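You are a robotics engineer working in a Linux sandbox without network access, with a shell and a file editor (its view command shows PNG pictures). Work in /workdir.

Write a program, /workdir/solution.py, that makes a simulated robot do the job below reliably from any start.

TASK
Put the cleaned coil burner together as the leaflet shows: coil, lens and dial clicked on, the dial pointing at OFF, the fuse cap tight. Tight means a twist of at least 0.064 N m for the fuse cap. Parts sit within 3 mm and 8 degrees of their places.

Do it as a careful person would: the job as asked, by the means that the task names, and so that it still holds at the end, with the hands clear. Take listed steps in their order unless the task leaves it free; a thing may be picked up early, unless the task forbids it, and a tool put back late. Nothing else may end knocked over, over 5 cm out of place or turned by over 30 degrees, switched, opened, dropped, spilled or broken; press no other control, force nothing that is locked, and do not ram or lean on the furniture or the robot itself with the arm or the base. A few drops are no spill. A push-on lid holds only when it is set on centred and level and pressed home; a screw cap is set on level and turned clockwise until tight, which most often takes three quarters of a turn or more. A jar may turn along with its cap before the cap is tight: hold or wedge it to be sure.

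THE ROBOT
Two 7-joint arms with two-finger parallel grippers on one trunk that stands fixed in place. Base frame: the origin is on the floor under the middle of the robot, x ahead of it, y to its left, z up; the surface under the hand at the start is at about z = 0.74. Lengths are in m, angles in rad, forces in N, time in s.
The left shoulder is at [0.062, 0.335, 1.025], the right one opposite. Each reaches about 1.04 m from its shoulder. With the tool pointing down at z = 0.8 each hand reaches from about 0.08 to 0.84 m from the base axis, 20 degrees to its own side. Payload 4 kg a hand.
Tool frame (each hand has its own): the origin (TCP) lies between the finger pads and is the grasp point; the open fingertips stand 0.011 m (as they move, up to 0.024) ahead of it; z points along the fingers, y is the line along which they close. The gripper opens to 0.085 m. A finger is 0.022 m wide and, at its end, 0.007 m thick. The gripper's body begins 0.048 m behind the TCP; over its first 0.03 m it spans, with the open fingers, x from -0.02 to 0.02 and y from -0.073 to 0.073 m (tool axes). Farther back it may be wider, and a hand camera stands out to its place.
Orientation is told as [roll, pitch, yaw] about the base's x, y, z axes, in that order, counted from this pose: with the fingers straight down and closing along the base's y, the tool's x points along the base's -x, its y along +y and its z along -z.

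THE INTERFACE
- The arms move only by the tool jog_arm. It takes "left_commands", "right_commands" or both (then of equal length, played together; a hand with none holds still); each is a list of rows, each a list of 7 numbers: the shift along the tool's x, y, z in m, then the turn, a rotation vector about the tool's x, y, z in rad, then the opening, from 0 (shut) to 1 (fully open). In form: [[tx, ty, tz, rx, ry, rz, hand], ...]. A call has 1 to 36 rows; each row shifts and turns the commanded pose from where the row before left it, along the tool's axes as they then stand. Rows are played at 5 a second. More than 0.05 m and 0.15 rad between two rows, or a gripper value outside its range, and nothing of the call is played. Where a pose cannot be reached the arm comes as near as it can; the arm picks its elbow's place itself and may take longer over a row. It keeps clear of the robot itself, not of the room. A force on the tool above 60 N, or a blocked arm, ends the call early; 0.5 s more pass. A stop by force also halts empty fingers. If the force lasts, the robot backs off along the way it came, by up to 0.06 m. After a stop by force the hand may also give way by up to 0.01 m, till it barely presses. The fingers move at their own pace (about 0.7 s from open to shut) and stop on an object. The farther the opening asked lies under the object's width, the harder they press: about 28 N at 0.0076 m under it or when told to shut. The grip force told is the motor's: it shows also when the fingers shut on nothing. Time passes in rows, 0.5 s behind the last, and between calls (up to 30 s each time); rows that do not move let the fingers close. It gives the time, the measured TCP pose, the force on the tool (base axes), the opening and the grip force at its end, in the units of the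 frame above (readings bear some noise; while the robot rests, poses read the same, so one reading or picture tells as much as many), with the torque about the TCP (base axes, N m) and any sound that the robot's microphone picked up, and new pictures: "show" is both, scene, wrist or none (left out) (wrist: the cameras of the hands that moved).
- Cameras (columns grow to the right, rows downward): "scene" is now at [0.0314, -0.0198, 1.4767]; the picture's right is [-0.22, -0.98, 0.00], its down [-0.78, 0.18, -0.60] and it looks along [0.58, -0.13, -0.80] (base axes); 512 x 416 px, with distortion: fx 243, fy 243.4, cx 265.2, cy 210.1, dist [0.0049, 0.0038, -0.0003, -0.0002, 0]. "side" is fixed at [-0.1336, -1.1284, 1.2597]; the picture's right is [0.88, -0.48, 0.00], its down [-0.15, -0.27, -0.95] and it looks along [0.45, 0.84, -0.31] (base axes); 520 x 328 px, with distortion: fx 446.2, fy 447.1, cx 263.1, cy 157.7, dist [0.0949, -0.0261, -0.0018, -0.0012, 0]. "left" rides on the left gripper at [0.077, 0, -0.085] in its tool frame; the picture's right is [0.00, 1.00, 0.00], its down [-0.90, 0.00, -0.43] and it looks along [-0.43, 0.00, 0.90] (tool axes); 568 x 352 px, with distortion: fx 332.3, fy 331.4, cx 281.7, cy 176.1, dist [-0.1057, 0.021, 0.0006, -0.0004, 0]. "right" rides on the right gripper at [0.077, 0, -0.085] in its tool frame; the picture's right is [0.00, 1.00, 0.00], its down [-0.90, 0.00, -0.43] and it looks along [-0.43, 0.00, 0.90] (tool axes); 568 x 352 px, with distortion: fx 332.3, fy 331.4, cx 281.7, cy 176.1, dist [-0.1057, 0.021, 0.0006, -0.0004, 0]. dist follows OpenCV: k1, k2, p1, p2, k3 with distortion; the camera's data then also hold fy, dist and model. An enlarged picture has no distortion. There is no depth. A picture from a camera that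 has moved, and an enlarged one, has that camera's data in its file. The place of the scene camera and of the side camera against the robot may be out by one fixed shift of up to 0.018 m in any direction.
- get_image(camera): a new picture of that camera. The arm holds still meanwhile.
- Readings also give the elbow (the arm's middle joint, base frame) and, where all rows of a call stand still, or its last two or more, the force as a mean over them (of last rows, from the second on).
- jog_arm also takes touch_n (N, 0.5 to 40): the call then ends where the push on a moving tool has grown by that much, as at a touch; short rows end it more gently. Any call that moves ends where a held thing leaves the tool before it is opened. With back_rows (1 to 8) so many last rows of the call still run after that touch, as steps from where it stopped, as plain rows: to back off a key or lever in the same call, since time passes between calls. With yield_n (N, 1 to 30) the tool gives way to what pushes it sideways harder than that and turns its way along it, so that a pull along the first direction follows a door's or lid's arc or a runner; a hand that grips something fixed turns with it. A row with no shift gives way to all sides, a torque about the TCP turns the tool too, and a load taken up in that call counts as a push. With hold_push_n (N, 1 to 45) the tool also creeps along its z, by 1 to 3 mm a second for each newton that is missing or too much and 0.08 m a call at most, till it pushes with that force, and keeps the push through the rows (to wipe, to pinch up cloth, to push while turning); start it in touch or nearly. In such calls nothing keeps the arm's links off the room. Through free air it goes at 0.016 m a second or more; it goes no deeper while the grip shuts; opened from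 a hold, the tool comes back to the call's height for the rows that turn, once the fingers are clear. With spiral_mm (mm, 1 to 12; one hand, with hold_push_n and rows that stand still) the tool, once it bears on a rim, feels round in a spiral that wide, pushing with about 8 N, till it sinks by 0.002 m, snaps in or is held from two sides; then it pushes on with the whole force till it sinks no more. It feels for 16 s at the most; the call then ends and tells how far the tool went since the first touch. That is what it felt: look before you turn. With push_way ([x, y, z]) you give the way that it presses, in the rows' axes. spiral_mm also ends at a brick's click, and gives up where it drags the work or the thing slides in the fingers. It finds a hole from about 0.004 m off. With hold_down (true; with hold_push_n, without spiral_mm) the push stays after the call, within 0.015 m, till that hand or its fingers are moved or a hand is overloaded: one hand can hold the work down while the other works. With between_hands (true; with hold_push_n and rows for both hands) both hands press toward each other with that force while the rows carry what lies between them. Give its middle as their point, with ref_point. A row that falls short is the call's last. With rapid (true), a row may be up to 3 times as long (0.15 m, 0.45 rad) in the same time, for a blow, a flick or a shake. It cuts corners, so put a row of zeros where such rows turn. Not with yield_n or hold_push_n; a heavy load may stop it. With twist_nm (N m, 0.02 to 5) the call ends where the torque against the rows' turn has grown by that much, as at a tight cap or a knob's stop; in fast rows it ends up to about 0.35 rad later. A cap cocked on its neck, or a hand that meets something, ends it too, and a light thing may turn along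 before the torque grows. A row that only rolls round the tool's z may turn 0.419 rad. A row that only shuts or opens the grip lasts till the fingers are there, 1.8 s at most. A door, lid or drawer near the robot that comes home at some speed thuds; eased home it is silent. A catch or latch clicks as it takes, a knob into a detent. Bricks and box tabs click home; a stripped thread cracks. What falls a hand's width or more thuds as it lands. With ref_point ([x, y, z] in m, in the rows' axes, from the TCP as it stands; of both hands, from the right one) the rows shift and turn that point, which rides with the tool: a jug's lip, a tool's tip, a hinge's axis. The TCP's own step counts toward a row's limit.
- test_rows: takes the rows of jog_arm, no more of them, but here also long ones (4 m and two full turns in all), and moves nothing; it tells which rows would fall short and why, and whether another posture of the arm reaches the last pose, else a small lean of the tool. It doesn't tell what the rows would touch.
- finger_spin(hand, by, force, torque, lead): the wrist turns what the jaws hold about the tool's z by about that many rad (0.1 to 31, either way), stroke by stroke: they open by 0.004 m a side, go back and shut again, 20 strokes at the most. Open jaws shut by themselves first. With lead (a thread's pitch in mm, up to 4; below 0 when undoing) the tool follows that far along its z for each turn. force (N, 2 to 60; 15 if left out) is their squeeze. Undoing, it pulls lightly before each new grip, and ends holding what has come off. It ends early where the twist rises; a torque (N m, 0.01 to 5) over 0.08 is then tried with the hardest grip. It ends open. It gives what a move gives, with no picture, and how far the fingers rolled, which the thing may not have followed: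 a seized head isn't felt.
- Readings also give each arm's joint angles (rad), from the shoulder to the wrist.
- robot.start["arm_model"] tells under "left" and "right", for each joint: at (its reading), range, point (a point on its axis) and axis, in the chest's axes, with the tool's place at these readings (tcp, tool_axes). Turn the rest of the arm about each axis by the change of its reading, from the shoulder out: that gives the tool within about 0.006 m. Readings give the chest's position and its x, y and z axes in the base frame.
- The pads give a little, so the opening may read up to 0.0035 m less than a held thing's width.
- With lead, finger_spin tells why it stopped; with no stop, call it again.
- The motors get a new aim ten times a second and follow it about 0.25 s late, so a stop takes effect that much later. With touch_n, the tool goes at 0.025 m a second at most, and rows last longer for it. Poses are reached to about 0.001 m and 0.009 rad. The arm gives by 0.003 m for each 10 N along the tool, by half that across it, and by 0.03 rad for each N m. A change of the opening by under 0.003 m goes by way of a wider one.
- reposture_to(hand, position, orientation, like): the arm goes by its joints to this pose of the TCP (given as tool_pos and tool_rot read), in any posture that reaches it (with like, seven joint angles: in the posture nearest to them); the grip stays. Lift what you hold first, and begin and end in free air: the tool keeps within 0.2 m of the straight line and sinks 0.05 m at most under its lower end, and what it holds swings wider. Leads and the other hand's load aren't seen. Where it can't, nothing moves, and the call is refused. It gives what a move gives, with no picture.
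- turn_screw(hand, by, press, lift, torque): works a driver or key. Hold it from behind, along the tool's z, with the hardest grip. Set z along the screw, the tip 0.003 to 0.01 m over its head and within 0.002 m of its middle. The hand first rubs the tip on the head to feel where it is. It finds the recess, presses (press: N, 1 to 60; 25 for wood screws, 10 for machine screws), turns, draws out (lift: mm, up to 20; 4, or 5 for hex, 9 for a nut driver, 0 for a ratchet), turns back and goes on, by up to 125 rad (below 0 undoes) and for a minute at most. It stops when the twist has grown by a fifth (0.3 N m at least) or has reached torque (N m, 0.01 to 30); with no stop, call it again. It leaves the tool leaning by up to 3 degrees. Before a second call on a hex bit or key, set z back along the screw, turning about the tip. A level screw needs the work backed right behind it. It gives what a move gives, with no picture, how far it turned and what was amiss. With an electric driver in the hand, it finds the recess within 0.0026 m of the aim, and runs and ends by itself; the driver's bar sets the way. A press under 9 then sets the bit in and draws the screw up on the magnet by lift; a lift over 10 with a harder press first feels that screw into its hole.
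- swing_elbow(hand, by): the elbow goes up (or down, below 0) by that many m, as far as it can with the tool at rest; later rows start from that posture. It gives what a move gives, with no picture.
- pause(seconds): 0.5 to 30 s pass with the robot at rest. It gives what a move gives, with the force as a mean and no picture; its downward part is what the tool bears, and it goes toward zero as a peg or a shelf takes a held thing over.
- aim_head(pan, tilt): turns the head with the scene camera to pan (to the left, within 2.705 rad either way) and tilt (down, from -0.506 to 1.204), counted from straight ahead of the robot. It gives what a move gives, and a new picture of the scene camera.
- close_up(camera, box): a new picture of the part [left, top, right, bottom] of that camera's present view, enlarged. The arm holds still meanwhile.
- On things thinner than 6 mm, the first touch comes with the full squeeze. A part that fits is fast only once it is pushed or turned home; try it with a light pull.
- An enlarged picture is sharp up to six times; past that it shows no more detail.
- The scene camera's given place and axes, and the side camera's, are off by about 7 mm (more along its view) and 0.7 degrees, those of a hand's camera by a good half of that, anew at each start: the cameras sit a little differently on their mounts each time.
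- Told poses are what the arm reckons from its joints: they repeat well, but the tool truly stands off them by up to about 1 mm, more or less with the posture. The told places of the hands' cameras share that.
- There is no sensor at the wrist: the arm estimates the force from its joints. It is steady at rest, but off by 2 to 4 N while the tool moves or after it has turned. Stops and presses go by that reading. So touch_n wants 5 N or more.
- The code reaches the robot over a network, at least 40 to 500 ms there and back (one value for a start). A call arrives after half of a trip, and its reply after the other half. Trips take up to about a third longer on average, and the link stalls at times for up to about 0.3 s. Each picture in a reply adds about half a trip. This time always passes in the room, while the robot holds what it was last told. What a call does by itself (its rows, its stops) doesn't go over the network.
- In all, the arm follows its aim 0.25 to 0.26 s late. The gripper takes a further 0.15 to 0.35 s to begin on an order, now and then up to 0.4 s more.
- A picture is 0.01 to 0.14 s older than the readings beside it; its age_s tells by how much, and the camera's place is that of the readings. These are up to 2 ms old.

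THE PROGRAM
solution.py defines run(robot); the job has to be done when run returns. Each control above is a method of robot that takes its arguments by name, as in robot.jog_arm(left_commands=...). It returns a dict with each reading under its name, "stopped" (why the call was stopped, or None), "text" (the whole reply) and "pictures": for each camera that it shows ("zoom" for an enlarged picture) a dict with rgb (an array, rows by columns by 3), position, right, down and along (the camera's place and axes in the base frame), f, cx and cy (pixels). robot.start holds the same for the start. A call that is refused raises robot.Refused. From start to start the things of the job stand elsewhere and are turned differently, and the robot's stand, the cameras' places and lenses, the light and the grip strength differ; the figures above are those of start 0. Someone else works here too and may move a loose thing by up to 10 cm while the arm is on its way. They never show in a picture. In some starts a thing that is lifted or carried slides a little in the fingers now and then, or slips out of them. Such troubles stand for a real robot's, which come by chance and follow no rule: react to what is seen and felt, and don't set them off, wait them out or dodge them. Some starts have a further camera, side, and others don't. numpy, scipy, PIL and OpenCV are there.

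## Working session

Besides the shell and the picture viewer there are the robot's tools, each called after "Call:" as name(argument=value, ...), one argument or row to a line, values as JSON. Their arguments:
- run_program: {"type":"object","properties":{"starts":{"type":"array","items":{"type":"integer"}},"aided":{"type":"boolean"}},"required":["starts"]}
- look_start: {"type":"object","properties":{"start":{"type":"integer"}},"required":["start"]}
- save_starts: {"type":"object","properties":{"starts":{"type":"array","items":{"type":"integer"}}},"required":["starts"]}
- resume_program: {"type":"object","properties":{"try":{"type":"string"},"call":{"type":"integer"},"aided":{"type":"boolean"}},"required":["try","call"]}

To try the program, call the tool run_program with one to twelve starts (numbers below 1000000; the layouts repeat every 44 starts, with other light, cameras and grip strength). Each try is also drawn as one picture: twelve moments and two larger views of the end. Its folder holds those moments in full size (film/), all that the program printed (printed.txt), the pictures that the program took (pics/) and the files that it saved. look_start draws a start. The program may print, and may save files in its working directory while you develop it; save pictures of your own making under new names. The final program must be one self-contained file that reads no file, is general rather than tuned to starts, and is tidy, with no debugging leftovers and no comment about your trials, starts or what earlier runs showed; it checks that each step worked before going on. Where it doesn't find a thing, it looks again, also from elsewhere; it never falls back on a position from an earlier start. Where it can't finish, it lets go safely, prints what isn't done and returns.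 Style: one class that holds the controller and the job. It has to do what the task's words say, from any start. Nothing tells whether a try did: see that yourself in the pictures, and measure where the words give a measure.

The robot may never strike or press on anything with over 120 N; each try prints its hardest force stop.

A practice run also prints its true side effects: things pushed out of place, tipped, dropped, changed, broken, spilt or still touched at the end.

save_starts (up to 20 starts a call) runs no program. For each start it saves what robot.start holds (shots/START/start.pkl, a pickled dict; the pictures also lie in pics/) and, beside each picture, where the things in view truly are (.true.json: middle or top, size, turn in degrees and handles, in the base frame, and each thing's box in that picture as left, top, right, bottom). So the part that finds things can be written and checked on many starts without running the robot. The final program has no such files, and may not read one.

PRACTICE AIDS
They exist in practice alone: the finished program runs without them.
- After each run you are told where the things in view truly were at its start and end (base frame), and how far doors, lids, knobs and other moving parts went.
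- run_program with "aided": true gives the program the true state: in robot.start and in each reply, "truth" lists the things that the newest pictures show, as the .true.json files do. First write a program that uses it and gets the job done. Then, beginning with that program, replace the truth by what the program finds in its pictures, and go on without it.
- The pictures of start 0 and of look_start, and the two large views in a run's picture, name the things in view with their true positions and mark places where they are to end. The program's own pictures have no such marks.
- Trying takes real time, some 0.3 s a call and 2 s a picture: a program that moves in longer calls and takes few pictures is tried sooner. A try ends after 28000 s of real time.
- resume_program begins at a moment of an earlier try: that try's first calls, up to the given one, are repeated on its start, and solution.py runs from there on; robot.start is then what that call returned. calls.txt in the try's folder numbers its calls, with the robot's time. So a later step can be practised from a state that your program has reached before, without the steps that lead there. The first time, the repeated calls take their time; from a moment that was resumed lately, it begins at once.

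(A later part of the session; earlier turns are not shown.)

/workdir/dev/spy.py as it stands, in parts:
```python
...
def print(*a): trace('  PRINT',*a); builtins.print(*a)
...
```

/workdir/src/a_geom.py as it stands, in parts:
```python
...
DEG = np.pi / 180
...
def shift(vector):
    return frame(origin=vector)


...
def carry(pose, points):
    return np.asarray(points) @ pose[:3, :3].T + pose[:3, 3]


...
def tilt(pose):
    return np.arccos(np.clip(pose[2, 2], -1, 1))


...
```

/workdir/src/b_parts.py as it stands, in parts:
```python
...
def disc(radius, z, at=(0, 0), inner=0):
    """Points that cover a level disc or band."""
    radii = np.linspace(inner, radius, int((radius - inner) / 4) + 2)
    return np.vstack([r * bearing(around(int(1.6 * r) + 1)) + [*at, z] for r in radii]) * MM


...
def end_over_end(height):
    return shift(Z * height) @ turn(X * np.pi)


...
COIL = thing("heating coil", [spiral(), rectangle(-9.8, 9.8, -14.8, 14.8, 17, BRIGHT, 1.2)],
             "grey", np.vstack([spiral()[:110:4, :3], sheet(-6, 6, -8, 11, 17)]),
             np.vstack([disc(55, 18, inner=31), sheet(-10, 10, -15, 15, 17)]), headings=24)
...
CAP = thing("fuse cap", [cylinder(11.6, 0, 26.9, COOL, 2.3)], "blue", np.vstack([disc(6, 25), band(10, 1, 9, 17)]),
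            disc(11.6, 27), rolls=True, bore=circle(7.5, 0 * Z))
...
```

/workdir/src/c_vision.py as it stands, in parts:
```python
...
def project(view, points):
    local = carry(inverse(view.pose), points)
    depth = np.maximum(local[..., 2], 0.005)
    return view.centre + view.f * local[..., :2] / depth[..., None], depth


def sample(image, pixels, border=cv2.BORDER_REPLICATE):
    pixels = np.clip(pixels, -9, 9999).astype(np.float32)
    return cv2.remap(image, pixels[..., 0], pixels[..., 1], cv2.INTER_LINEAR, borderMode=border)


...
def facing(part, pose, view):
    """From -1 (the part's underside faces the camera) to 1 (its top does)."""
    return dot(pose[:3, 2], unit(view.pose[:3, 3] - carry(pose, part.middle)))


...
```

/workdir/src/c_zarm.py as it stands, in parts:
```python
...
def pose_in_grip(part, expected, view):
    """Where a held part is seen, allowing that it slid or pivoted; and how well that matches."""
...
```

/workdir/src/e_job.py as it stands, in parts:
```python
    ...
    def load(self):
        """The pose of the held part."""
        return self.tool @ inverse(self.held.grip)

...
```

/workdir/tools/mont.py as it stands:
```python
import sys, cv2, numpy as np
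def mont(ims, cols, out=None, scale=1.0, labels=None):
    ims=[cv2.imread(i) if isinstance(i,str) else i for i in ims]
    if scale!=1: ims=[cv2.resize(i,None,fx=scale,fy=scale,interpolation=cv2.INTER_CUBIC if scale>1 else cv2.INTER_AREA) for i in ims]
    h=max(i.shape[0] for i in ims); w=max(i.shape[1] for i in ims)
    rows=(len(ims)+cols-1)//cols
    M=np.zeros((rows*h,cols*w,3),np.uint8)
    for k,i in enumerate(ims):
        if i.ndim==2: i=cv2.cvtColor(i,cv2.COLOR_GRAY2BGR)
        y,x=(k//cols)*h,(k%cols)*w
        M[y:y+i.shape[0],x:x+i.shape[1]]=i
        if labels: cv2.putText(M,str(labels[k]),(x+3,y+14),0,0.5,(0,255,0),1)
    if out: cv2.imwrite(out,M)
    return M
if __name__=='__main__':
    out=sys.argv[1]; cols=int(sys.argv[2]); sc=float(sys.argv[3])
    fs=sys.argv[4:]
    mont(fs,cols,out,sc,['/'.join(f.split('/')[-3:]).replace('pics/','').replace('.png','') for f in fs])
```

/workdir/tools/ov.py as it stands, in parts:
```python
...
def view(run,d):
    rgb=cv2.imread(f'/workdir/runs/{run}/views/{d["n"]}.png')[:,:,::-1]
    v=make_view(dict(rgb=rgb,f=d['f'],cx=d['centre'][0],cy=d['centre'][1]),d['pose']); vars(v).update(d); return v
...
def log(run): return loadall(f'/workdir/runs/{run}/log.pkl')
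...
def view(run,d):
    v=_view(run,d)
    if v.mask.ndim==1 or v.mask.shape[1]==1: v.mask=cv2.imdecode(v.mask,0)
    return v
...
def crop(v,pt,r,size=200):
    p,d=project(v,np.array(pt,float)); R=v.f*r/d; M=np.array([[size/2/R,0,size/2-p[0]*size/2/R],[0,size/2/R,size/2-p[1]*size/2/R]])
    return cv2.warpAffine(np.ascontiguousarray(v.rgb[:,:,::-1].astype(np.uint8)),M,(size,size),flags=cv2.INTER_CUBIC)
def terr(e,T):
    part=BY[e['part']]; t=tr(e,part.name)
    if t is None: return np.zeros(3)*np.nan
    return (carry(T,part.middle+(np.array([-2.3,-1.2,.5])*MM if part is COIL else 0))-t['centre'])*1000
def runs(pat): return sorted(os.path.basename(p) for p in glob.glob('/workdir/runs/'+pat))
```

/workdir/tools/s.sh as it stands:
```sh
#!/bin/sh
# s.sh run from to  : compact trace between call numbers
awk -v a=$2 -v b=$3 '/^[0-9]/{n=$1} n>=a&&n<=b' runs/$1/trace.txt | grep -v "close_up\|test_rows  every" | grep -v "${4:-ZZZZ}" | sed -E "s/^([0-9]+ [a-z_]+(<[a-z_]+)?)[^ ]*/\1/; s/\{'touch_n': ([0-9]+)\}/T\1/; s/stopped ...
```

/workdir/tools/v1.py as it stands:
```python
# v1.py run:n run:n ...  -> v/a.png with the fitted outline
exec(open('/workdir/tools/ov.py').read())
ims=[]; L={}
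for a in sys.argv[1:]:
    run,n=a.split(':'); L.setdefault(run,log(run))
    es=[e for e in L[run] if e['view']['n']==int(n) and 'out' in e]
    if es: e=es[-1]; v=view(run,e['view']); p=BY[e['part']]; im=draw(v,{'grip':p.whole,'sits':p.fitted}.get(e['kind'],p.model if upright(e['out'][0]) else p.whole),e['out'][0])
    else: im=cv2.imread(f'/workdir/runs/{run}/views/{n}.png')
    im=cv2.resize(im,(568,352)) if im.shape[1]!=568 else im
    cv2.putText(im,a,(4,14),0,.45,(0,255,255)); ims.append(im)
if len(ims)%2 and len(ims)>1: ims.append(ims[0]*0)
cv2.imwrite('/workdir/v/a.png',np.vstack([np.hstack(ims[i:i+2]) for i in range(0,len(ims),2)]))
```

```bash
cd /workdir; Q=1 W=260 tools/s.sh 012_start16 24 75 "CAND\|sight_fing" | sed -E 's/ F \[[^]]*\]//' | head -64
```

```text
27 look_at<inspect t59.3 r [166.9,-51.6,964.0] [0.003,0.004,-0.57] o 0.0851 0.0 q [-1.0,2.0,0.2,1.0,1.2]  
  REC 29 fuse cap [184.9 -63.4 751.8 h-86.8 t90.0] 0.95 err(0.4 0.5 0.8 t90) 0.7s
  PLAN fuse cap right cost 1.52 seat False yaw 0.06 tilt 0.00 yaw -0.00 tilt 0.00 0.7s
31 pick<try_to_fit t62.3 r [195.0,-63.6,824.8] [-0.005,0.005,0.068] o 0.034 0.0 q [-0.8,2.3,0.7,0.6,1.4]  
32 advance<pick t64.3 r [197.0,-62.7,797.3] [-0.005,0.004,0.066] o 0.034 0.0 q [-0.7,2.3,0.8,0.5,1.3] T11 
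33 pick<try_to_fit t65.4 r [195.8,-62.3,797.7] [0.004,-0.005,0.067] o 0.034 0.0 q [-0.7,2.3,0.8,0.5,1.3]  
  HOVER 34 fuse cap 1.00 t90 err(-0.8 0.1 0.7 t90)
  PLAN fuse cap right cost 1.56 seat False yaw 0.07 tilt 0.00 yaw 3.14 tilt 0.00 0.6s
36 pick<try_to_fit t67.2 r [194.2,-63.4,825.4] [-0.003,0.002,0.068] o 0.034 0.1 q [-0.8,2.3,0.7,0.6,1.4]  
37 advance<pick t69.2 r [195.0,-63.0,796.8] [-0.003,0.002,0.068] o 0.034 0.0 q [-0.7,2.3,0.8,0.5,1.3] T11 
38 pick<try_to_fit t70.4 r [194.9,-62.9,797.8] [-0.004,0.002,0.057] o 0.034 0.1 q [-0.7,2.3,0.8,0.5,1.3]  
  HOVER 39 fuse cap 1.00 t90 err(-0.7 0.0 0.7 t90)
40 advance<pick t73.1 r [195.2,-62.8,763.3] [-0.002,0.0,0.057] o 0.034 0.0 q [-0.6,2.3,1.0,0.4,1.1] T11 
41 set_jaw<pick t74.3 r [195.0,-62.4,764.3] [0.0,-0.002,0.057] o 0.0221 26.0 q [-0.6,2.3,1.0,0.4,1.1]  
   T fuse cap [0.35,0.12,0.852] -91.0 90 [0.836,0.868]
42 carry_to<set_down t80.8 r [354.0,119.7,865.0] [-0.002,-0.007,3.14] o 0.0221 26.0 q [-0.0,1.4,0.0,1.0,-1.0]  
  GRIP 43 fuse cap 0.78/0.80 [-0.6,-0.1,0.4,0.0,-0.2,-0.5] err(1.1 -0.1 -0.2 t90)
   T fuse cap [0.35,0.119,0.771] -91.0 90 [0.754,0.787]
44 advance<carry_to t85.4 r [353.7,119.3,783.8] [0.0,-0.007,-3.142] o 0.0221 25.5 q [-0.0,1.5,-0.0,0.8,-1.0] T11 
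   T fuse cap [0.35,0.119,0.761] -91.0 90 [0.745,0.778]
45 advance<set_down t87.3 r [353.7,119.6,774.3] [0.0,-0.007,-3.142] o 0.0221 25.6 q [-0.0,1.5,-0.0,0.8,-1.0] T11 ["r7 TOUCH"]
46 advance<set_down t88.7 r [353.8,119.7,774.3] [0.0,-0.007,-3.142] o 0.0221 26.3 q [-0.0,1.5,-0.0,0.8,-1.0] T11 ["r4 TOUCH"]
47 set_jaw<release t89.9 r [353.9,119.7,774.3] [0.0,-0.007,3.134] o 0.0304 0.1 q [-0.0,1.5,-0.0,0.8,-1.0]  
48 release<set_down t91.8 r [353.5,119.6,900.5] [-0.001,-0.005,3.135] o 0.0304 0.0 q [-0.0,1.4,-0.0,1.1,-1.0]  
49 look_at<inspect t97.6 r [331.6,135.9,959.9] [0.0,0.0,-0.695] o 0.0851 0.1 q [-0.6,1.3,0.4,1.3,1.1]  
  REC 51 fuse cap [337.0 120.0 761.8 h88.9 t90.0] 0.95 err(0.5 -0.3 0.7 t90) 0.5s
52 can_pass<plan test_rows  right hand would fall short: row 11,12 (row 11: the arm would meet the robot's body; short by 0.003 m and 0.227 rad; no clear posture reaches the last pose from here; it does with the tool turned by [0.192,0.175,0.0] rad about the b
  PLAN fuse cap right cost 1.51 seat False yaw -0.02 tilt 0.00 yaw 0.00 tilt 0.00 1.7s
54 pick<try_to_fit t100.6 r [347.5,119.3,824.7] [-0.004,0.0,-0.018] o 0.0343 0.0 q [-0.7,1.5,0.6,1.0,1.7]  
55 advance<pick t102.3 r [347.6,119.8,808.2] [-0.004,0.0,-0.018] o 0.0343 0.1 q [-0.7,1.5,0.6,1.0,1.6] T11 
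56 pick<try_to_fit t103.4 r [348.0,119.6,807.4] [0.005,0.0,-0.017] o 0.0343 0.1 q [-0.7,1.5,0.6,1.0,1.6]  
  HOVER 57 fuse cap 0.94 t90 err(-0.7 -0.4 0.8 t90)
58 can_pass<plan test_rows  right hand would fall short: row 13,14 (row 13: the arm would meet the other arm; short by 0.001 m and 0.367 rad; no clear posture reaches the last pose from here; it does with the tool turned by [0.192,0.175,0.0] rad about the base
  PLAN fuse cap right cost 1.56 seat False yaw -0.01 tilt 0.00 yaw -3.14 tilt 0.00 1.7s
60 pick<try_to_fit t105.3 r [346.8,119.9,824.6] [-0.002,-0.002,-0.01] o 0.0343 0.2 q [-0.7,1.5,0.6,1.0,1.7]  
61 advance<pick t106.8 r [347.0,119.7,807.1] [-0.002,-0.002,-0.009] o 0.0343 0.0 q [-0.7,1.5,0.6,1.0,1.6] T11 
62 pick<try_to_fit t108.0 r [347.2,119.7,807.5] [0.0,-0.002,-0.01] o 0.0343 0.1 q [-0.7,1.5,0.6,1.0,1.6]  
  HOVER 63 fuse cap 0.94 t90 err(-0.8 -0.4 0.8 t90)
64 advance<pick t110.7 r [346.4,119.3,773.9] [0.0,-0.002,-0.01] o 0.0343 0.1 q [-0.7,1.5,0.7,0.9,1.6] T11 
65 set_jaw<pick t111.8 r [347.3,119.5,774.2] [0.0,-0.002,-0.01] o 0.0224 25.6 q [-0.7,1.5,0.7,0.9,1.6]  
   T fuse cap [0.35,0.119,0.856] 90.0 90 [0.839,0.872]
66 carry_to<set_down t118.4 r [354.0,119.0,868.2] [-0.002,-0.009,3.138] o 0.0224 26.2 q [0.1,1.4,-0.1,1.0,-0.9]  
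  GRIP 67 fuse cap 0.79/0.80 [-0.4,-0.0,0.2,0.0,0.1,0.7] err(1.4 -0.1 -0.7 t90)
   T fuse cap [0.35,0.119,0.769] 90.0 90 [0.752,0.785]
68 advance<carry_to t123.1 r [353.3,119.2,781.3] [-0.002,-0.009,3.138] o 0.0221 25.4 q [0.1,1.5,-0.1,0.8,-0.9] T11 
   T fuse cap [0.35,0.119,0.762] 90.0 90 [0.745,0.778]
69 advance<set_down t125.0 r [353.4,119.0,774.3] [0.0,-0.009,3.138] o 0.0221 25.9 q [0.1,1.5,-0.1,0.8,-0.9] T11 ["r7 TOUCH"]
70 advance<set_down t126.4 r [353.3,119.1,774.2] [-0.002,-0.009,3.138] o 0.0221 25.5 q [0.1,1.5,-0.1,0.8,-0.9] T11 ["r4 TOUCH"]
71 set_jaw<release t127.6 r [353.3,119.1,774.2] [-0.002,-0.009,3.138] o 0.03 0.0 q [0.1,1.5,-0.1,0.8,-0.9]  
72 release<set_down t129.5 r [352.4,119.0,900.2] [-0.002,-0.009,3.138] o 0.03 0.1 q [0.1,1.4,-0.1,1.1,-1.0]  
73 look_at<inspect t135.3 r [331.4,135.7,961.5] [0.005,-0.004,-0.695] o 0.0848 0.1 q [-0.6,1.3,0.4,1.3,1.1]  
  REC 75 fuse cap [337.2 119.5 761.8 h-91.1 t90.0] 0.97 err(0.7 0.3 0.8 t90) 0.3s
```

```bash
cd /workdir; grep "GRIP\|HOVER\|LOWERED\|SITS\|PRINT" runs/012_start2/trace.txt | cut -c1-130 | (head -8; echo ...; tail -12)
```

```text
  HOVER 34 heating coil 0.84 t0 err(0.8 -0.3 -0.5 t0 h0)
  GRIP 38 heating coil 0.28/0.33 [0.0, 0.0, -0.0, 0.0, 0.0, -0.0] err(0.3 -1.2 -0.4 t0 h-0)
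  LOWERED heating coil [24.5 -0.1 80.0 h0.0 t0.3] snap False
  PRINT The heating coil: it does not sit right in the fingers.
  HOVER 53 heating coil 0.82 t0 err(0.6 -0.3 -0.6 t0 h1)
  GRIP 57 heating coil 0.28/0.32 [-1.0, 0.2, 0.7, 0.6, -37.4, -5.0] err(-0.1 -0.7 -1.0 t0 h0)
  GRIP 62 heating coil 0.26/0.33 [0.0, -0.0, -0.0, -0.0, -0.0, -0.0] err(0.1 -0.5 -0.8 t2 h-0)
  LOWERED heating coil [23.7 0.4 66.8 h-0.2 t0.2] snap False
...
```

```bash
cd /workdir; grep "GRIP\|HOVER\|LOWERED\|SITS\|PRINT\|REC" runs/012_start2/trace.txt | cut -c1-130 | grep -A14 -B8 "not seen"; grep "GRIP\|HOVER\|LOWERED\|SITS\|PRINT\|REC\|PLAN" runs/012_start14/trace.txt | cut -c1-130 | head -34;  python3 tools/v1.py 012_start16:29 012_start16:34 012_start16:51 012_start16:57 012_start16:75 012_start2:38
```

```text
  REC 186 heating coil [476.6 -211.8 749.9 h71.5 t0.0] 0.96 err(0.9 -0.7 -0.6 t0 h-0) 0.4s
  HOVER 191 heating coil 0.82 t0 err(1.1 -0.2 -0.6 t0 h1)
  GRIP 195 heating coil 0.33/0.33 [0.1, 0.1, 0.0, 0.3, -4.4, -4.9] err(0.3 -1.3 -0.6 t0 h0)
  GRIP 199 heating coil 0.23/0.31 [-3.5, 0.3, 3.4, 0.4, -2.8, 5.3] err(-0.4 2.8 -3.3 t1 h-0)
  GRIP 209 heating coil 0.32/0.44 [-4.8, -0.4, 5.2, -1.0, -53.1, 0.1] err(0.2 7.4 -9.1 t1 h-0)
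  LOWERED heating coil [24.3 -0.9 48.8 h-0.2 t0.5] snap False
  SITS 217 heating coil False 0.17 [0.5 0.7 8.0 h4.1 t2.5] seat err(-9.3 6.3 -8.2 t29 h-4)
  SITS 220 heating coil False 0.16 [0.6 0.5 3.2 h0.5 t0.8] seat err(-8.6 6.4 -8.1 t29 h-4)
  PRINT The heating coil: it is not seen on its seat.
  REC 225 burner [452.0 -45.8 749.7 h-0.0 t0.0] 0.81 err(0.0 0.2 -0.3 t0 h-0) 1.0s
  SITS 228 heating coil False 0.16 [0.6 0.2 7.5 h4.2 t2.2] seat err(-9.1 5.9 -8.4 t29 h-4)
  SITS 231 heating coil False 0.18 [1.2 -0.0 4.9 h1.0 t1.1] seat err(-8.7 6.6 -8.5 t29 h-4)
  REC 234 heating coil [480.9 -53.6 808.8 h-178.1 t20.8] 0.33 err(3.2 3.7 0.7 t29 h178) 1.7s
  REC 235 heating coil [479.7 -50.5 814.0 h-175.0 t19.6] 0.30 err(1.8 6.1 6.1 t29 h-179) 4.4s
  REC 238 heating coil [482.7 -55.7 805.5 h-177.4 t21.4] 0.43 err(4.6 2.4 -2.8 t29 h179) 4.3s
  REC 239 heating coil [486.3 -46.1 824.0 h3.7 t24.3] 0.31 err(4.7 3.9 17.1 t29 h-0) 4.6s
  REC 250 heating coil [486.3 -52.8 804.7 h4.6 t0.0] 0.32 err(1.2 -1.1 -1.8 t29 h1) 1.9s
  REC 251 heating coil [477.6 -49.5 817.6 h-175.0 t30.1] 0.33 err(1.2 7.1 8.7 t29 h-179) 3.5s
  REC 254 heating coil [697.2 -219.3 777.7 h-152.3 t29.8] 0.21 err(219.9 -162.4 -30.6 t29 h-156) 4.0s
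  REC 255 heating coil [786.7 -321.5 749.7 h45.8 t0.0] 0.19 err(303.7 -270.7 -56.8 t29 h42) 4.9s
  REC 256 heating coil [772.9 -258.1 745.5 h-126.8 t6.2] 0.19 err(288.6 -200.7 -61.2 t29 h-131) 2.2s
  REC 259 heating coil [274.6 -420.1 764.3 h95.6 t24.9] 0.24 err(-210.2 -367.7 -42.0 t29 h92) 4.3s
  REC 260 heating coil [263.6 -455.0 758.5 h2.1 t12.9] 0.24 err(-219.5 -403.7 -47.8 t29 h-2) 1.8s
  REC 29 burner [502.1 53.7 749.8 h-0.1 t0.0] 0.83 err(0.1 -0.3 -0.2 t0 h-0) 0.8s
  REC 41 fuse cap [241.6 40.6 751.3 h86.2 t90.0] 0.97 err(0.0 -0.3 0.2 t90) 0.3s
  PLAN fuse cap left cost 2.16 seat False yaw 3.08 tilt 0.00 yaw 3.14 tilt 0.00 0.6s
  HOVER 46 fuse cap 0.98 t90 err(0.3 0.3 0.3 t90)
  GRIP 50 fuse cap 0.77/0.79 [-0.3, -0.1, 0.1, -0.0, 0.5, 3.2] err(0.4 0.6 -0.3 t90)
  REC 58 fuse cap [509.4 252.2 761.3 h-90.1 t90.0] 0.93 err(-0.1 0.1 0.2 t90) 0.2s
  PLAN fuse cap left cost 0.78 seat False yaw 3.14 tilt 0.48 yaw 1.18 tilt 1.09 0.7s
  HOVER 63 fuse cap 0.92 t90 err(0.6 0.4 0.2 t90)
  GRIP 67 fuse cap 0.76/0.85 [-1.6, 0.0, 1.5, -0.1, -11.4, -3.1] err(-0.4 -1.2 -1.3 t180)
  REC 75 fuse cap [522.4 254.0 776.8 h-3.0 t180.0] 1.00 err(0.5 0.0 0.3 t180) 0.4s
  PLAN fuse cap left cost 0.98 seat False yaw -0.00 tilt 0.48 yaw 1.18 tilt 1.09 8.1s
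  HOVER 82 fuse cap 1.00 t180 err(-0.4 -0.1 0.3 t180)
  PRINT The fuse cap: a pose was out of the arm's reach.
  REC 96 burner [502.2 53.4 749.5 h-0.2 t0.0] 0.82 err(0.2 -0.6 -0.5 t0 h-0) 0.5s
  REC 99 fuse cap [520.5 262.5 776.5 h2.9 t180.0] 0.98 err(-0.4 -0.5 -0.0 t180) 0.2s
  PLAN fuse cap left cost 1.08 seat False yaw -1.57 tilt 0.48 yaw 1.18 tilt 1.09 6.5s
  HOVER 106 fuse cap 0.78 t1 err(-0.6 1.7 2.1 t180)
  PLAN fuse cap left cost 0.02 seat True yaw -2.30 tilt 0.03 yaw -2.75 tilt 0.00 1.8s
  HOVER 111 fuse cap 0.98 t0 err(-1.3 -0.8 -0.0 t180)
  GRIP 116 fuse cap 0.85/0.87 [-0.0, 0.0, -0.4, -0.8, 1.6, -0.5] err(-1.3 -0.4 -0.4 t178)
  GRIP 120 fuse cap 0.84/0.87 [0.1, -0.1, -0.1, -0.5, 0.3, -0.4] err(-1.5 -0.4 0.2 t178)
  GRIP 127 fuse cap 0.85/0.85 [0.0, -0.0, -0.0, -0.4, -0.4, -0.5] err(-1.3 -0.5 0.2 t178)
  GRIP 133 fuse cap 0.87/0.88 [0.0, -0.0, -0.0, -0.3, -0.2, -0.2] err(-0.7 -0.5 -0.4 t178)
  LOWERED fuse cap [-77.3 -54.2 68.0 h-157.1 t0.2] snap False
  PRINT The fuse cap: it would not go down onto its seat.
  REC 144 burner [502.3 53.4 749.4 h-0.1 t0.0] 0.80 err(0.3 -0.6 -0.6 t0 h-0) 0.5s
  REC 147 fuse cap [520.5 263.5 776.4 h2.9 t180.0] 1.00 err(0.6 -0.5 -0.1 t180) 0.3s
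  PLAN fuse cap left cost 1.04 seat False yaw -1.57 tilt 0.48 yaw 1.18 tilt 1.09 1.9s
  HOVER 152 fuse cap 0.84 t1 err(0.1 1.6 2.3 t180)
  PLAN fuse cap left cost 0.04 seat True yaw -2.83 tilt 0.01 yaw 2.75 tilt 0.00 1.4s
  HOVER 157 fuse cap 1.00 t0 err(-0.4 -0.5 -0.1 t180)
  GRIP 162 fuse cap 0.81/0.81 [-0.0, 0.2, -0.7, -0.2, 3.8, 0.0] err(-1.0 -0.1 0.4 t180)
  GRIP 166 fuse cap 0.81/0.84 [0.1, 0.0, -0.1, -0.5, 0.8, -0.3] err(-0.7 -0.3 -0.2 t179)
  GRIP 171 fuse cap 0.82/0.82 [0.0, 0.0, -0.0, -0.3, 0.6, 0.4] err(-1.1 -0.1 0.7 t180)
```

View /workdir/v/a.png

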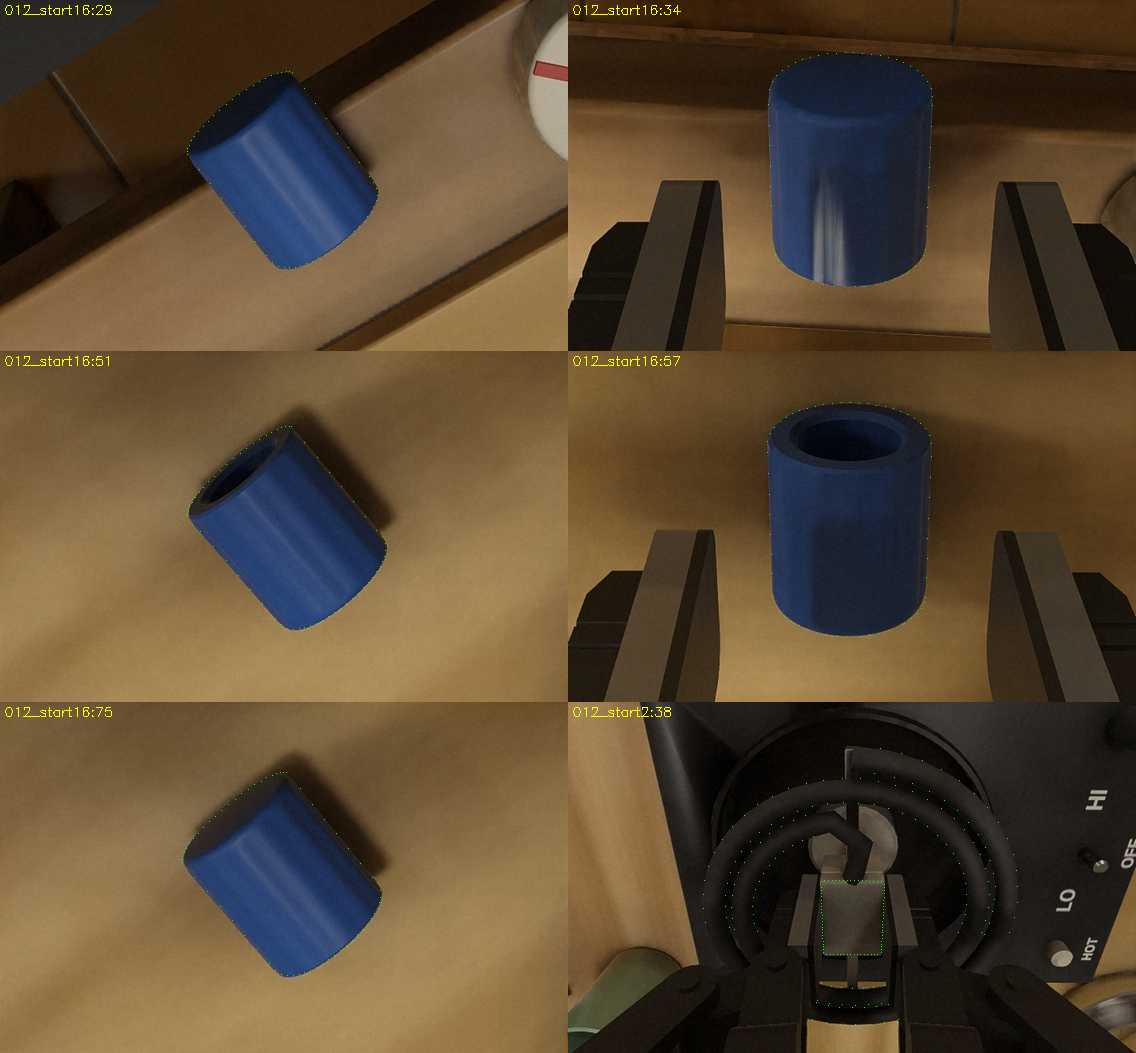

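```bash
cd /workdir; Q=1 W=330 tools/s.sh 012_start14 60 94 "CAND\|sight_fing\|set_jaw" | sed -E 's/ F \[[^]]*\]//' ; echo; Q=1 W=250 tools/s.sh 012_start14 170 300 "CAND\|sight_fing\|set_jaw" | sed -E 's/ F \[[^]]*\]//' | grep -B7 -A4 -m1 "was blocked"; python3 tools/v1.py 012_start14:75 012_start14:82 012_start14:106 012_start14:111 012_start14:63 012_start14:67
```

```text
60 pick<try_to_fit t122.7 l [534.9,252.2,824.5] [0.002,-0.485,3.138] o 0.0339 0.1 q [-0.0,1.1,-0.0,1.5,-0.1]  
61 advance<pick t124.4 l [535.4,252.5,808.8] [0.002,-0.484,3.138] o 0.0339 0.1 q [-0.0,1.1,-0.0,1.5,-0.1] T11 
62 pick<try_to_fit t125.8 l [535.6,252.5,809.1] [0.002,-0.484,3.138] o 0.0339 0.0 q [-0.0,1.1,-0.0,1.5,-0.1]  
  HOVER 63 fuse cap 0.92 t90 err(0.6 0.4 0.2 t90)
64 advance<pick t129.0 l [536.1,252.0,776.1] [0.0,-0.465,3.14] o 0.0339 0.1 q [-0.0,1.1,-0.0,1.4,-0.1] T11 
   T fuse cap [0.523,0.255,0.855] 52.0 180 [0.841,0.868]
66 carry_to<set_down t137.7 l [528.6,268.4,869.0] [0.017,1.103,1.196] o 0.0222 23.0 q [-1.0,1.2,0.0,1.5,2.0]  
  GRIP 67 fuse cap 0.76/0.85 [-1.6,0.0,1.5,-0.1,-11.4,-3.1] err(-0.4 -1.2 -1.3 t180)
   T fuse cap [0.522,0.254,0.772] 52.0 180 [0.759,0.786]
68 advance<carry_to t142.8 l [527.7,267.7,786.8] [0.019,1.103,1.197] o 0.0222 22.8 q [-1.0,1.2,0.1,1.4,2.0] T11 
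   T fuse cap [0.522,0.254,0.764] 52.0 179 [0.75,0.777]
69 advance<set_down t145.1 l [528.1,267.9,777.9] [0.01,1.11,1.188] o 0.0222 22.9 q [-1.0,1.1,0.1,1.4,2.1] T11 ["r8 TOUCH"]
70 advance<set_down t146.8 l [528.1,268.2,777.8] [0.012,1.114,1.188] o 0.0222 22.9 q [-1.0,1.1,0.1,1.4,2.1] T11 ["r4 TOUCH"]
72 release<set_down t150.3 l [527.9,267.9,899.7] [0.021,1.105,1.197] o 0.0304 0.0 q [-1.0,1.2,-0.0,1.5,1.9]  
73 look_at<inspect t155.0 l [520.9,228.3,962.2] [0.004,0.003,1.526] o 0.085 0.0 q [-0.7,1.5,0.4,1.2,1.1]  
  REC 75 fuse cap [522.4 254.0 776.8 h-3.0 t180.0] 1.00 err(0.5 0.0 0.3 t180) 0.4s
76 can_pass<plan test_rows  right hand would fall short: row 4,5,6,7,8,9,10,11,12,13,14 (row 4: the arm would meet the other arm; short by 0.091 m and 0.0 rad; another posture of the arm reaches the last pose)
77 can_pass<plan test_rows  right hand would fall short: row 4,5,6,7,8,9,10,11,12,13,14,15,16,17 (row 4: the arm would meet the other arm; short by 0.009 m and 0.017 rad; another posture of the arm reaches the last pose)
  PLAN fuse cap left cost 0.98 seat False yaw -0.00 tilt 0.48 yaw 1.18 tilt 1.09 8.1s
79 pick<try_to_fit t162.5 l [512.8,253.6,824.6] [0.002,-0.483,-0.007] o 0.0339 0.0 q [-0.7,2.2,1.8,0.5,1.2]  
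80 advance<pick t164.1 l [511.6,254.5,813.2] [0.002,-0.483,-0.005] o 0.0339 0.0 q [-0.7,2.3,1.9,0.5,1.1] T11 
81 pick<try_to_fit t165.4 l [511.6,253.9,813.1] [0.002,-0.483,0.003] o 0.0339 0.1 q [-0.7,2.3,1.9,0.5,1.1]  
  HOVER 82 fuse cap 1.00 t180 err(-0.4 -0.1 0.3 t180)
83 advance<pick t168.8 l [510.9,254.3,775.5] [0.002,-0.483,0.003] o 0.0339 0.2 q [-0.7,2.3,2.1,0.6,0.9] T11 
   T fuse cap [0.52,0.26,0.85] -97.0 137 [0.829,0.871]
85 carry_to<set_down t178.5 l [519.9,260.1,867.3] [0.007,0.27,-2.723] o 0.0226 22.2 q [0.1,2.0,0.2,0.5,-0.9]  
   T fuse cap [0.516,0.266,0.85] 65.0 107 [0.831,0.87]
86 carry_to<set_down t184.3 l [524.4,263.9,865.1] [-0.002,0.796,-0.204] o 0.0226 22.3 q [0.1,0.7,-0.0,2.0,-3.1]  ['left hand out of reach,approached as far as the arm can: row 23 (row 23: joint 6,7 at its end (1 is at the shoulder); short by 0.001 m and 0.122 rad)']
  PRINT The fuse cap: a pose was out of the arm's reach.
   T fuse cap [0.513,0.262,0.855] 172.0 156 [0.836,0.874]
87 let_go<install t192.2 l [515.2,256.9,870.8] [-0.003,-0.056,2.072] o 0.0226 22.0 q [-1.0,1.7,0.8,1.1,0.2]  
   T fuse cap [0.522,0.254,0.857] 51.0 180 [0.844,0.871]
88 let_go<install t197.0 l [510.1,253.3,870.4] [0.007,-0.48,0.004] o 0.0226 22.1 q [-1.3,2.2,1.6,0.9,1.5]  
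   T fuse cap [0.523,0.254,0.764] 42.0 178 [0.75,0.778]
89 advance<let_go t202.8 l [511.3,254.1,776.4] [0.007,-0.482,0.004] o 0.0222 21.9 q [-1.1,2.3,2.0,1.0,1.2] T11 
   T fuse cap [0.523,0.254,0.763] 42.0 180 [0.75,0.777]
   T fuse cap [0.521,0.263,0.763] 65.0 180 [0.75,0.777]
91 release<let_go t212.4 l [510.9,254.6,874.1] [0.007,-0.483,-1.248] o 0.0304 0.0 q [-0.7,1.9,-0.1,0.6,-1.7]  
92 release<let_go t215.2 l [511.7,253.8,899.1] [0.009,-0.482,0.004] o 0.0308 0.1 q [0.5,2.2,-0.3,0.2,-3.0]  
93 look_at<inspect t224.0 l [493.9,63.7,971.2] [0.003,-0.068,1.881] o 0.0846 0.0 q [-0.8,1.3,0.5,1.4,0.3]  
94 look_at<inspect t226.6 l [490.9,31.5,982.9] [0.0,0.005,1.131] o 0.085 0.1 q [-1.0,1.3,0.6,1.4,0.9]  

193 pick<try_to_fit t473.2 l [530.4,264.3,825.0] [-0.002,-0.481,-3.134] o 0.0335 0.1 q [-0.2,1.1,0.1,1.5,-0.2]  
194 advance<pick t474.8 l [531.0,264.8,812.5] [-0.002,-0.481,-3.136] o 0.0335 0.0 q [-0.2,1.1,0.1,1.5,-0.2] T11 
195 pick<try_to_fit t476.1 l [531.0,264.8,813.9] [-0.002,-0.482,3.138] o 0.0335 0.1 q [-0.2,1.1,0.1,1.5,-0.2]  
  HOVER 196 fuse cap 0.98 t180 err(0.1 -0.4 0.3 t180)
197 advance<pick t479.5 l [530.9,265.4,775.6] [-0.002,-0.482,3.138] o 0.0335 0.2 q [-0.2,1.2,0.1,1.4,-0.2] T11 
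   T fuse cap [0.527,0.255,0.854] -14.0 102 [0.836,0.872]
199 carry_to<set_down t488.9 l [528.2,264.5,868.3] [-0.019,0.879,1.421] o 0.0226 22.6 q [-1.1,1.5,0.2,1.1,1.7]  ['the left upper arm leant on something,up to 39 N','hardest press of base,trunk or arm so far: 31 N','stops so far: 1',
  PRINT The fuse cap: r29 the arm was blocked; the commanded pose is now the measured one.
   T fuse cap [0.52,0.266,0.858] 80.0 180 [0.844,0.871]
200 let_go<install t494.6 l [531.4,265.4,870.2] [-0.002,-0.485,3.134] o 0.0226 22.1 q [-0.1,1.1,0.0,1.6,-0.2]  ['hardest press of base,trunk or arm so far: 31 N','stops so far: 1']
   T fuse cap [0.52,0.265,0.764] 80.0 180 [0.75,0.777]
201 advance<let_go t500.4 l [531.0,265.2,776.3] [0.0,-0.485,3.133] o 0.0226 22.8 q [-0.1,1.1,0.1,1.4,-0.2] T11 ['hardest press of base,trunk or arm so far: 31 N','stops so far: 1']
```

View /workdir/v/a.png

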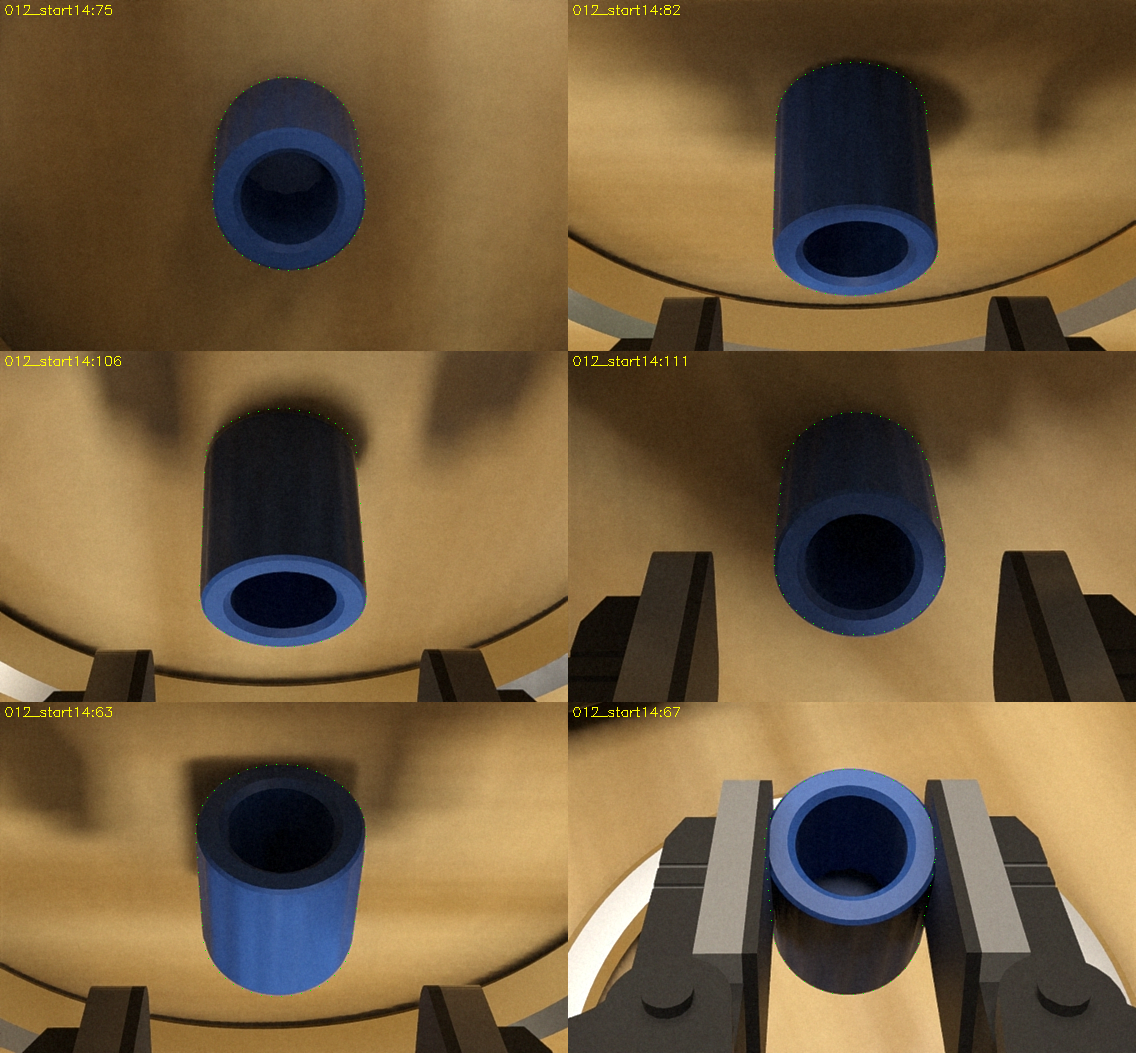

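View /workdir/runs/012_start14/film.png

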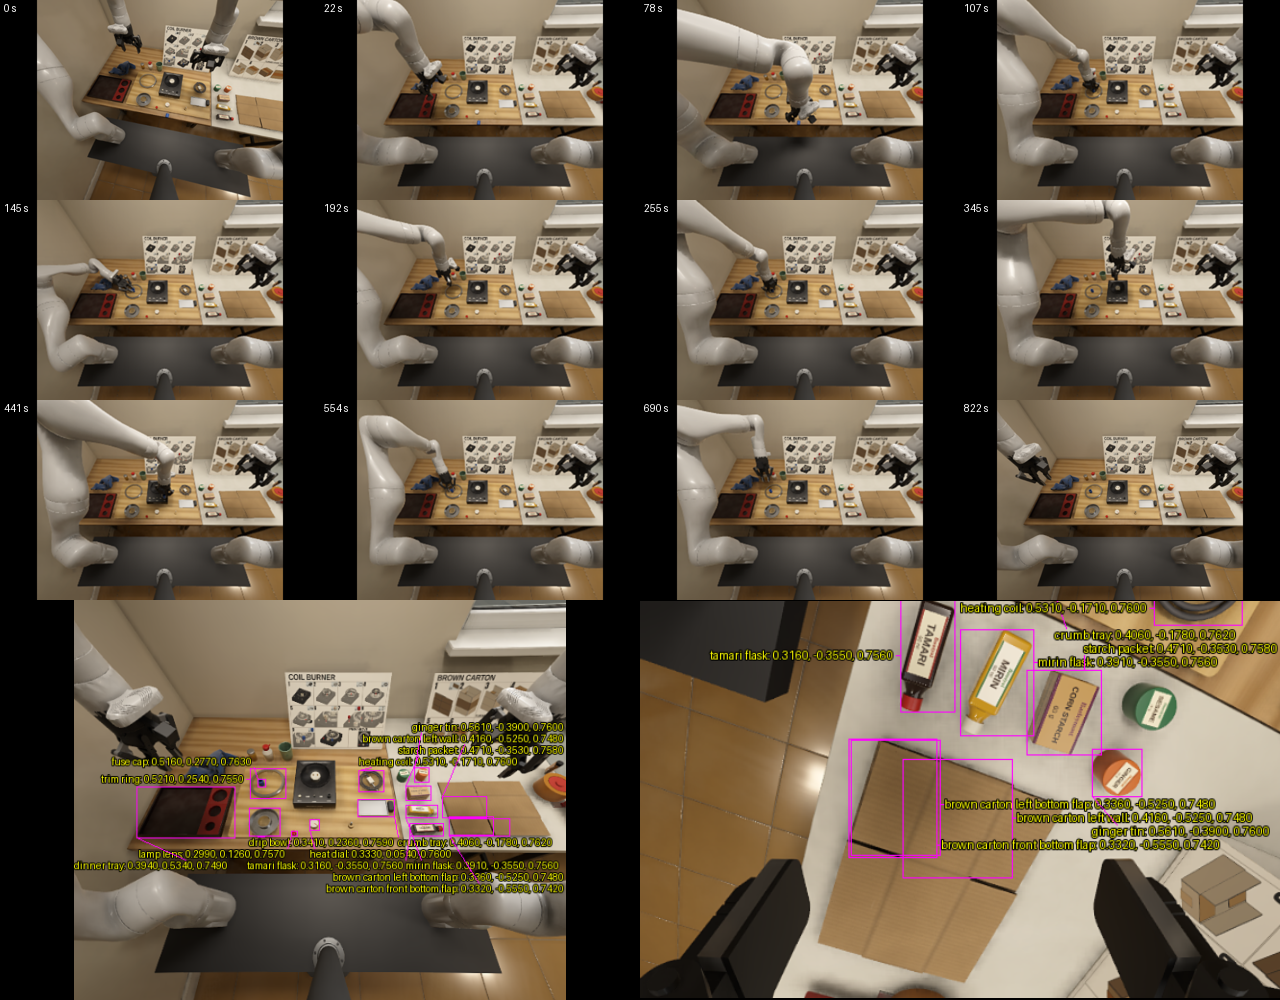

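```bash
cd /workdir; python3 -c "
import pickle,numpy as np
s=pickle.load(open('shots/0/start.pkl','rb'))
for h in ('left','right'):
    m=s['arm_model'][h]; print(h, m if not isinstance(m,dict) else '\n'.join(f'{k}: {v}' for k,v in m.items()))
"; sed -n 197,200p runs/012_start14/calls.txt | cut -c1-300; ls runs/012_start14 runs/012_start14/film
```

```text
left at: [0.37385, 0.41574, -0.34907, 1.20061, 0.13771, 1.54793, 2.44364]
range: [[-3.05433, 3.05433], [-2.19911, 2.19911], [-3.05433, 3.05433], [0.03491, 2.53073], [-3.05433, 3.05433], [-2.04204, 2.04204], [-3.05433, 3.05433]]
point: [[0.06, 0.33, -0.1284], [0.062, 0.335, 0.0], [0.1434, 0.3099, 0.1925], [0.2184, 0.274, 0.3858], [0.374, 0.1352, 0.3819], [0.455, 0.0669, 0.3795], [0.4548, 0.0666, 0.2121]]
axis: [[0.0, 0.0, -1.0], [0.3653, 0.9309, 0.0], [0.376, -0.1475, 0.9148], [0.6345, 0.7605, -0.1381], [0.7656, -0.6429, -0.0228], [0.6431, 0.7658, -0.001], [-0.0005, -0.0008, -1.0]]
slides: [False, False, False, False, False, False, False]
tcp: [0.4547, 0.0665, 0.07]
tool_axes: [[-1.0, 0.0006, 0.0005], [0.0006, 1.0, -0.0008], [-0.0005, -0.0008, -1.0]]
right at: [0.44628, 0.65031, 1.18927, 1.3275, -0.599, 1.54287, -2.46598]
range: [[-3.05433, 3.05433], [-2.19911, 2.19911], [-3.05433, 3.05433], [0.03491, 2.53073], [-3.05433, 3.05433], [-2.04204, 2.04204], [-3.05433, 3.05433]]
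point: [[0.06, -0.33, -0.1284], [0.0623, -0.3348, 0.0], [0.18, -0.2856, 0.1674], [0.2981, -0.2265, 0.3313], [0.4639, -0.3527, 0.322], [0.5466, -0.4188, 0.3192], [0.547, -0.4185, 0.1517]]
axis: [[0.0, 0.0, 1.0], [-0.4316, 0.9021, 0.0], [-0.5462, -0.2613, -0.7959], [0.5056, 0.6547, -0.5619], [-0.7798, 0.6254, 0.0271], [0.6257, 0.78, 0.0021], [-0.002, -0.0011, 1.0]]
slides: [False, False, False, False, False, False, False]
tcp: [0.5473, -0.4183, 0.0097]
tool_axes: [[-1.0, 0.0004, -0.002], [0.0004, 1.0, 0.0011], [0.002, 0.0011, -1.0]]
197 479.5 s jog_arm
198 481.5 s jog_arm
199 488.9 s jog_arm
200 494.6 s jog_arm
runs/012_start14:
calls.txt
film
film.png
log.pkl
pics
printed.txt
solution.py
trace.txt
views

runs/012_start14/film:
00_0s.png
01_22s.png
02_78s.png
03_107s.png
04_145s.png
05_192s.png
06_255s.png
07_345s.png
08_441s.png
09_554s.png
10_690s.png
11_822s.png
```

```bash
cd /workdir; cat > tools/t5.py <<'E'
exec(open('/workdir/tools/ov.py').read())
np.set_printoptions(precision=1)
M=COIL.model.copy(); A=M.copy(); A[:220,12:15]=0; B=M.copy(); B[:,12:15]=0
for run in runs('011*')+['012_start2']:
    k=0
    for e in log(run):
        if e['kind']=='grip' and e['part']==COIL.name and k<4:
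            k+=1; v=view(run,e['view']); o=[]
            for m in (M,A,B):
                COIL.whole=m; T,s=pose_in_grip(COIL,e['guess'],v); o.append(f'{s:.2f}{terr(e,T)}t{tilt(T)/DEG:.1f}')
                o.append(f"w{max(pose_in_grip(COIL,G@e['guess'],v)[1] for G in (shift([.012,0,0]),)):.2f}")
            print(run,e['n'],*o)
E
OMP_NUM_THREADS=1 python3 tools/t5.py
cat > tools/t6.py <<'E'
exec(open('/workdir/tools/ov.py').read())
R={True:[],False:[]}
for run in runs('01[012]*'):
    for e in log(run):
        if e['kind'] in('rec','hover') and e['part']==CAP.name and e['out'][1]>.7:
            v=view(run,e['view']); T=e['out'][0]; f=facing(CAP,T,v); T=T if f>0 else T@end_over_end(CAP.height)
            if abs(f)<.2: continue
            a,b=(np.median(sample(v.tones[...,0],project(v,carry(T,r))[0][None])) for r in (disc(5.5,27),disc(10,27,inner=9)))
            R[bool(a/b<.8)].append((round(float(a/b),2),round(abs(f),2),crop(v,carry(T,CAP.middle),.022,90)))
for k in R: print(k,sorted(r[:2] for r in R[k]))
ims=[r[2] for r in sorted(R[True]+R[False],key=lambda r:r[0])]; ims+=[ims[0]*0]*(-len(ims)%12)
cv2.imwrite('v/a.png',np.vstack([np.hstack(ims[i:i+12]) for i in range(0,len(ims),12)]))
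E
OMP_NUM_THREADS=1 python3 tools/t6.py | sed 's/np.float64//g; s/[()]//g'
```

```text
011_start0 136 0.51[0.2 0.8 0.9]t0.5 w0.15 0.65[0.2 0.8 0.9]t0.5 w0.28 0.75[0.2 0.8 1. ]t0.4 w0.28
011_start0 140 0.50[0.6 0.5 0.2]t0.1 w0.17 0.65[0.6 0.5 0.3]t0.1 w0.27 0.75[0.6 0.4 0.3]t0.1 w0.27
011_start1 103 0.57[-0.  -0.6  0.1]t0.5 w0.15 0.61[-0.  -0.5  0. ]t0.5 w0.22 0.64[-0.  -0.5  0. ]t0.5 w0.26
011_start1 107 0.59[-0.5 -0.7 -0.2]t0.1 w0.13 0.64[-0.4 -0.6 -0.2]t0.4 w0.22 0.67[-0.5 -0.6 -0.2]t0.4 w0.26
011_start2 91 0.55[ 0.3 -0.1 -0. ]t0.3 w0.17 0.66[ 0.4 -0.1 -0. ]t0.2 w0.26 0.71[ 0.4 -0.1  0. ]t0.1 w0.24
011_start2 95 0.49[ 0.4  0.3 -0.3]t0.1 w0.14 0.61[ 0.5  0.3 -0.2]t0.1 w0.23 0.67[ 0.4  0.3 -0.2]t0.1 w0.24
011_start3 106 0.56[-0.2 -1.1 -0.2]t0.7 w0.17 0.66[-0.1 -1.4  0.5]t0.2 w0.31 0.70[-0.2 -1.4  0.5]t0.2 w0.32
011_start3 110 0.55[ 0.2 -1.3  0.2]t0.2 w0.18 0.67[ 0.2 -1.3  0.2]t0.2 w0.27 0.71[ 0.2 -1.3  0.2]t0.2 w0.29
012_start2 38 0.28[ 0.3 -0.1 -0.2]t0.3 w0.16 0.60[ 0.3 -0.  -0.2]t0.3 w0.24 0.65[ 0.3 -0.1 -0.1]t0.4 w0.24
012_start2 57 0.32[-0.1  0.2 -0.9]t2.0 w0.14 0.60[ 0.3 -0.5  0.1]t0.3 w0.22 0.64[ 0.3 -0.5  0.1]t0.3 w0.22
012_start2 62 0.26[ 0.1  0.6 -0.9]t0.1 w0.13 0.61[0.5 0.  0. ]t2.1 w0.23 0.67[ 0.5 -0.1  0.3]t2.6 w0.23
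012_start2 81 0.28[-0.2 -0.2 -0.2]t0.3 w0.14 0.63[-0.2 -0.3 -0.1]t0.1 w0.24 0.68[-0.2 -0.3 -0.1]t0.1 w0.24
True [0.11, 0.61, 0.12, 0.59, 0.12, 0.6, 0.13, 0.61, 0.13, 0.65, 0.15, 0.61, 0.15, 0.88, 0.17, 0.87, 0.2, 0.61, 0.22, 0.61, 0.22, 0.9, 0.23, 0.93, 0.25, 0.93, 0.3, 0.8, 0.31, 0.94, 0.32, 0.26, 0.33, 0.94, 0.34, 0.26, 0.34, 0.94, 0.35, 0.94, 0.35, 0.94, 0.37, 0.94, 0.4, 0.26, 0.43, 0.25, 0.46, 0.26, 0.61, 0.49, 0.61, 0.49, 0.62, 0.49, 0.62, 0.5, 0.63, 0.49, 0.66, 0.49, 0.66, 0.51, 0.69, 0.48, 0.71, 0.49, 0.75, 0.49, 0.8, 0.49]
False [0.84, 0.49, 0.86, 0.49, 0.86, 0.5, 0.87, 0.49, 0.87, 0.5, 0.88, 0.48, 0.89, 0.26, 0.89, 0.48, 0.89, 0.49, 0.9, 0.25, 0.91, 0.26, 0.91, 0.26, 0.91, 0.29, 0.92, 0.49, 0.92, 0.94, 0.93, 0.32, 0.94, 0.49, 0.96, 0.24, 0.96, 0.3, 0.97, 0.94, 0.97, 0.94, 0.99, 0.95, 1.0, 0.86, 1.0, 0.95, 1.01, 0.94, 1.02, 0.78, 1.02, 0.94, 1.03, 0.85]
```

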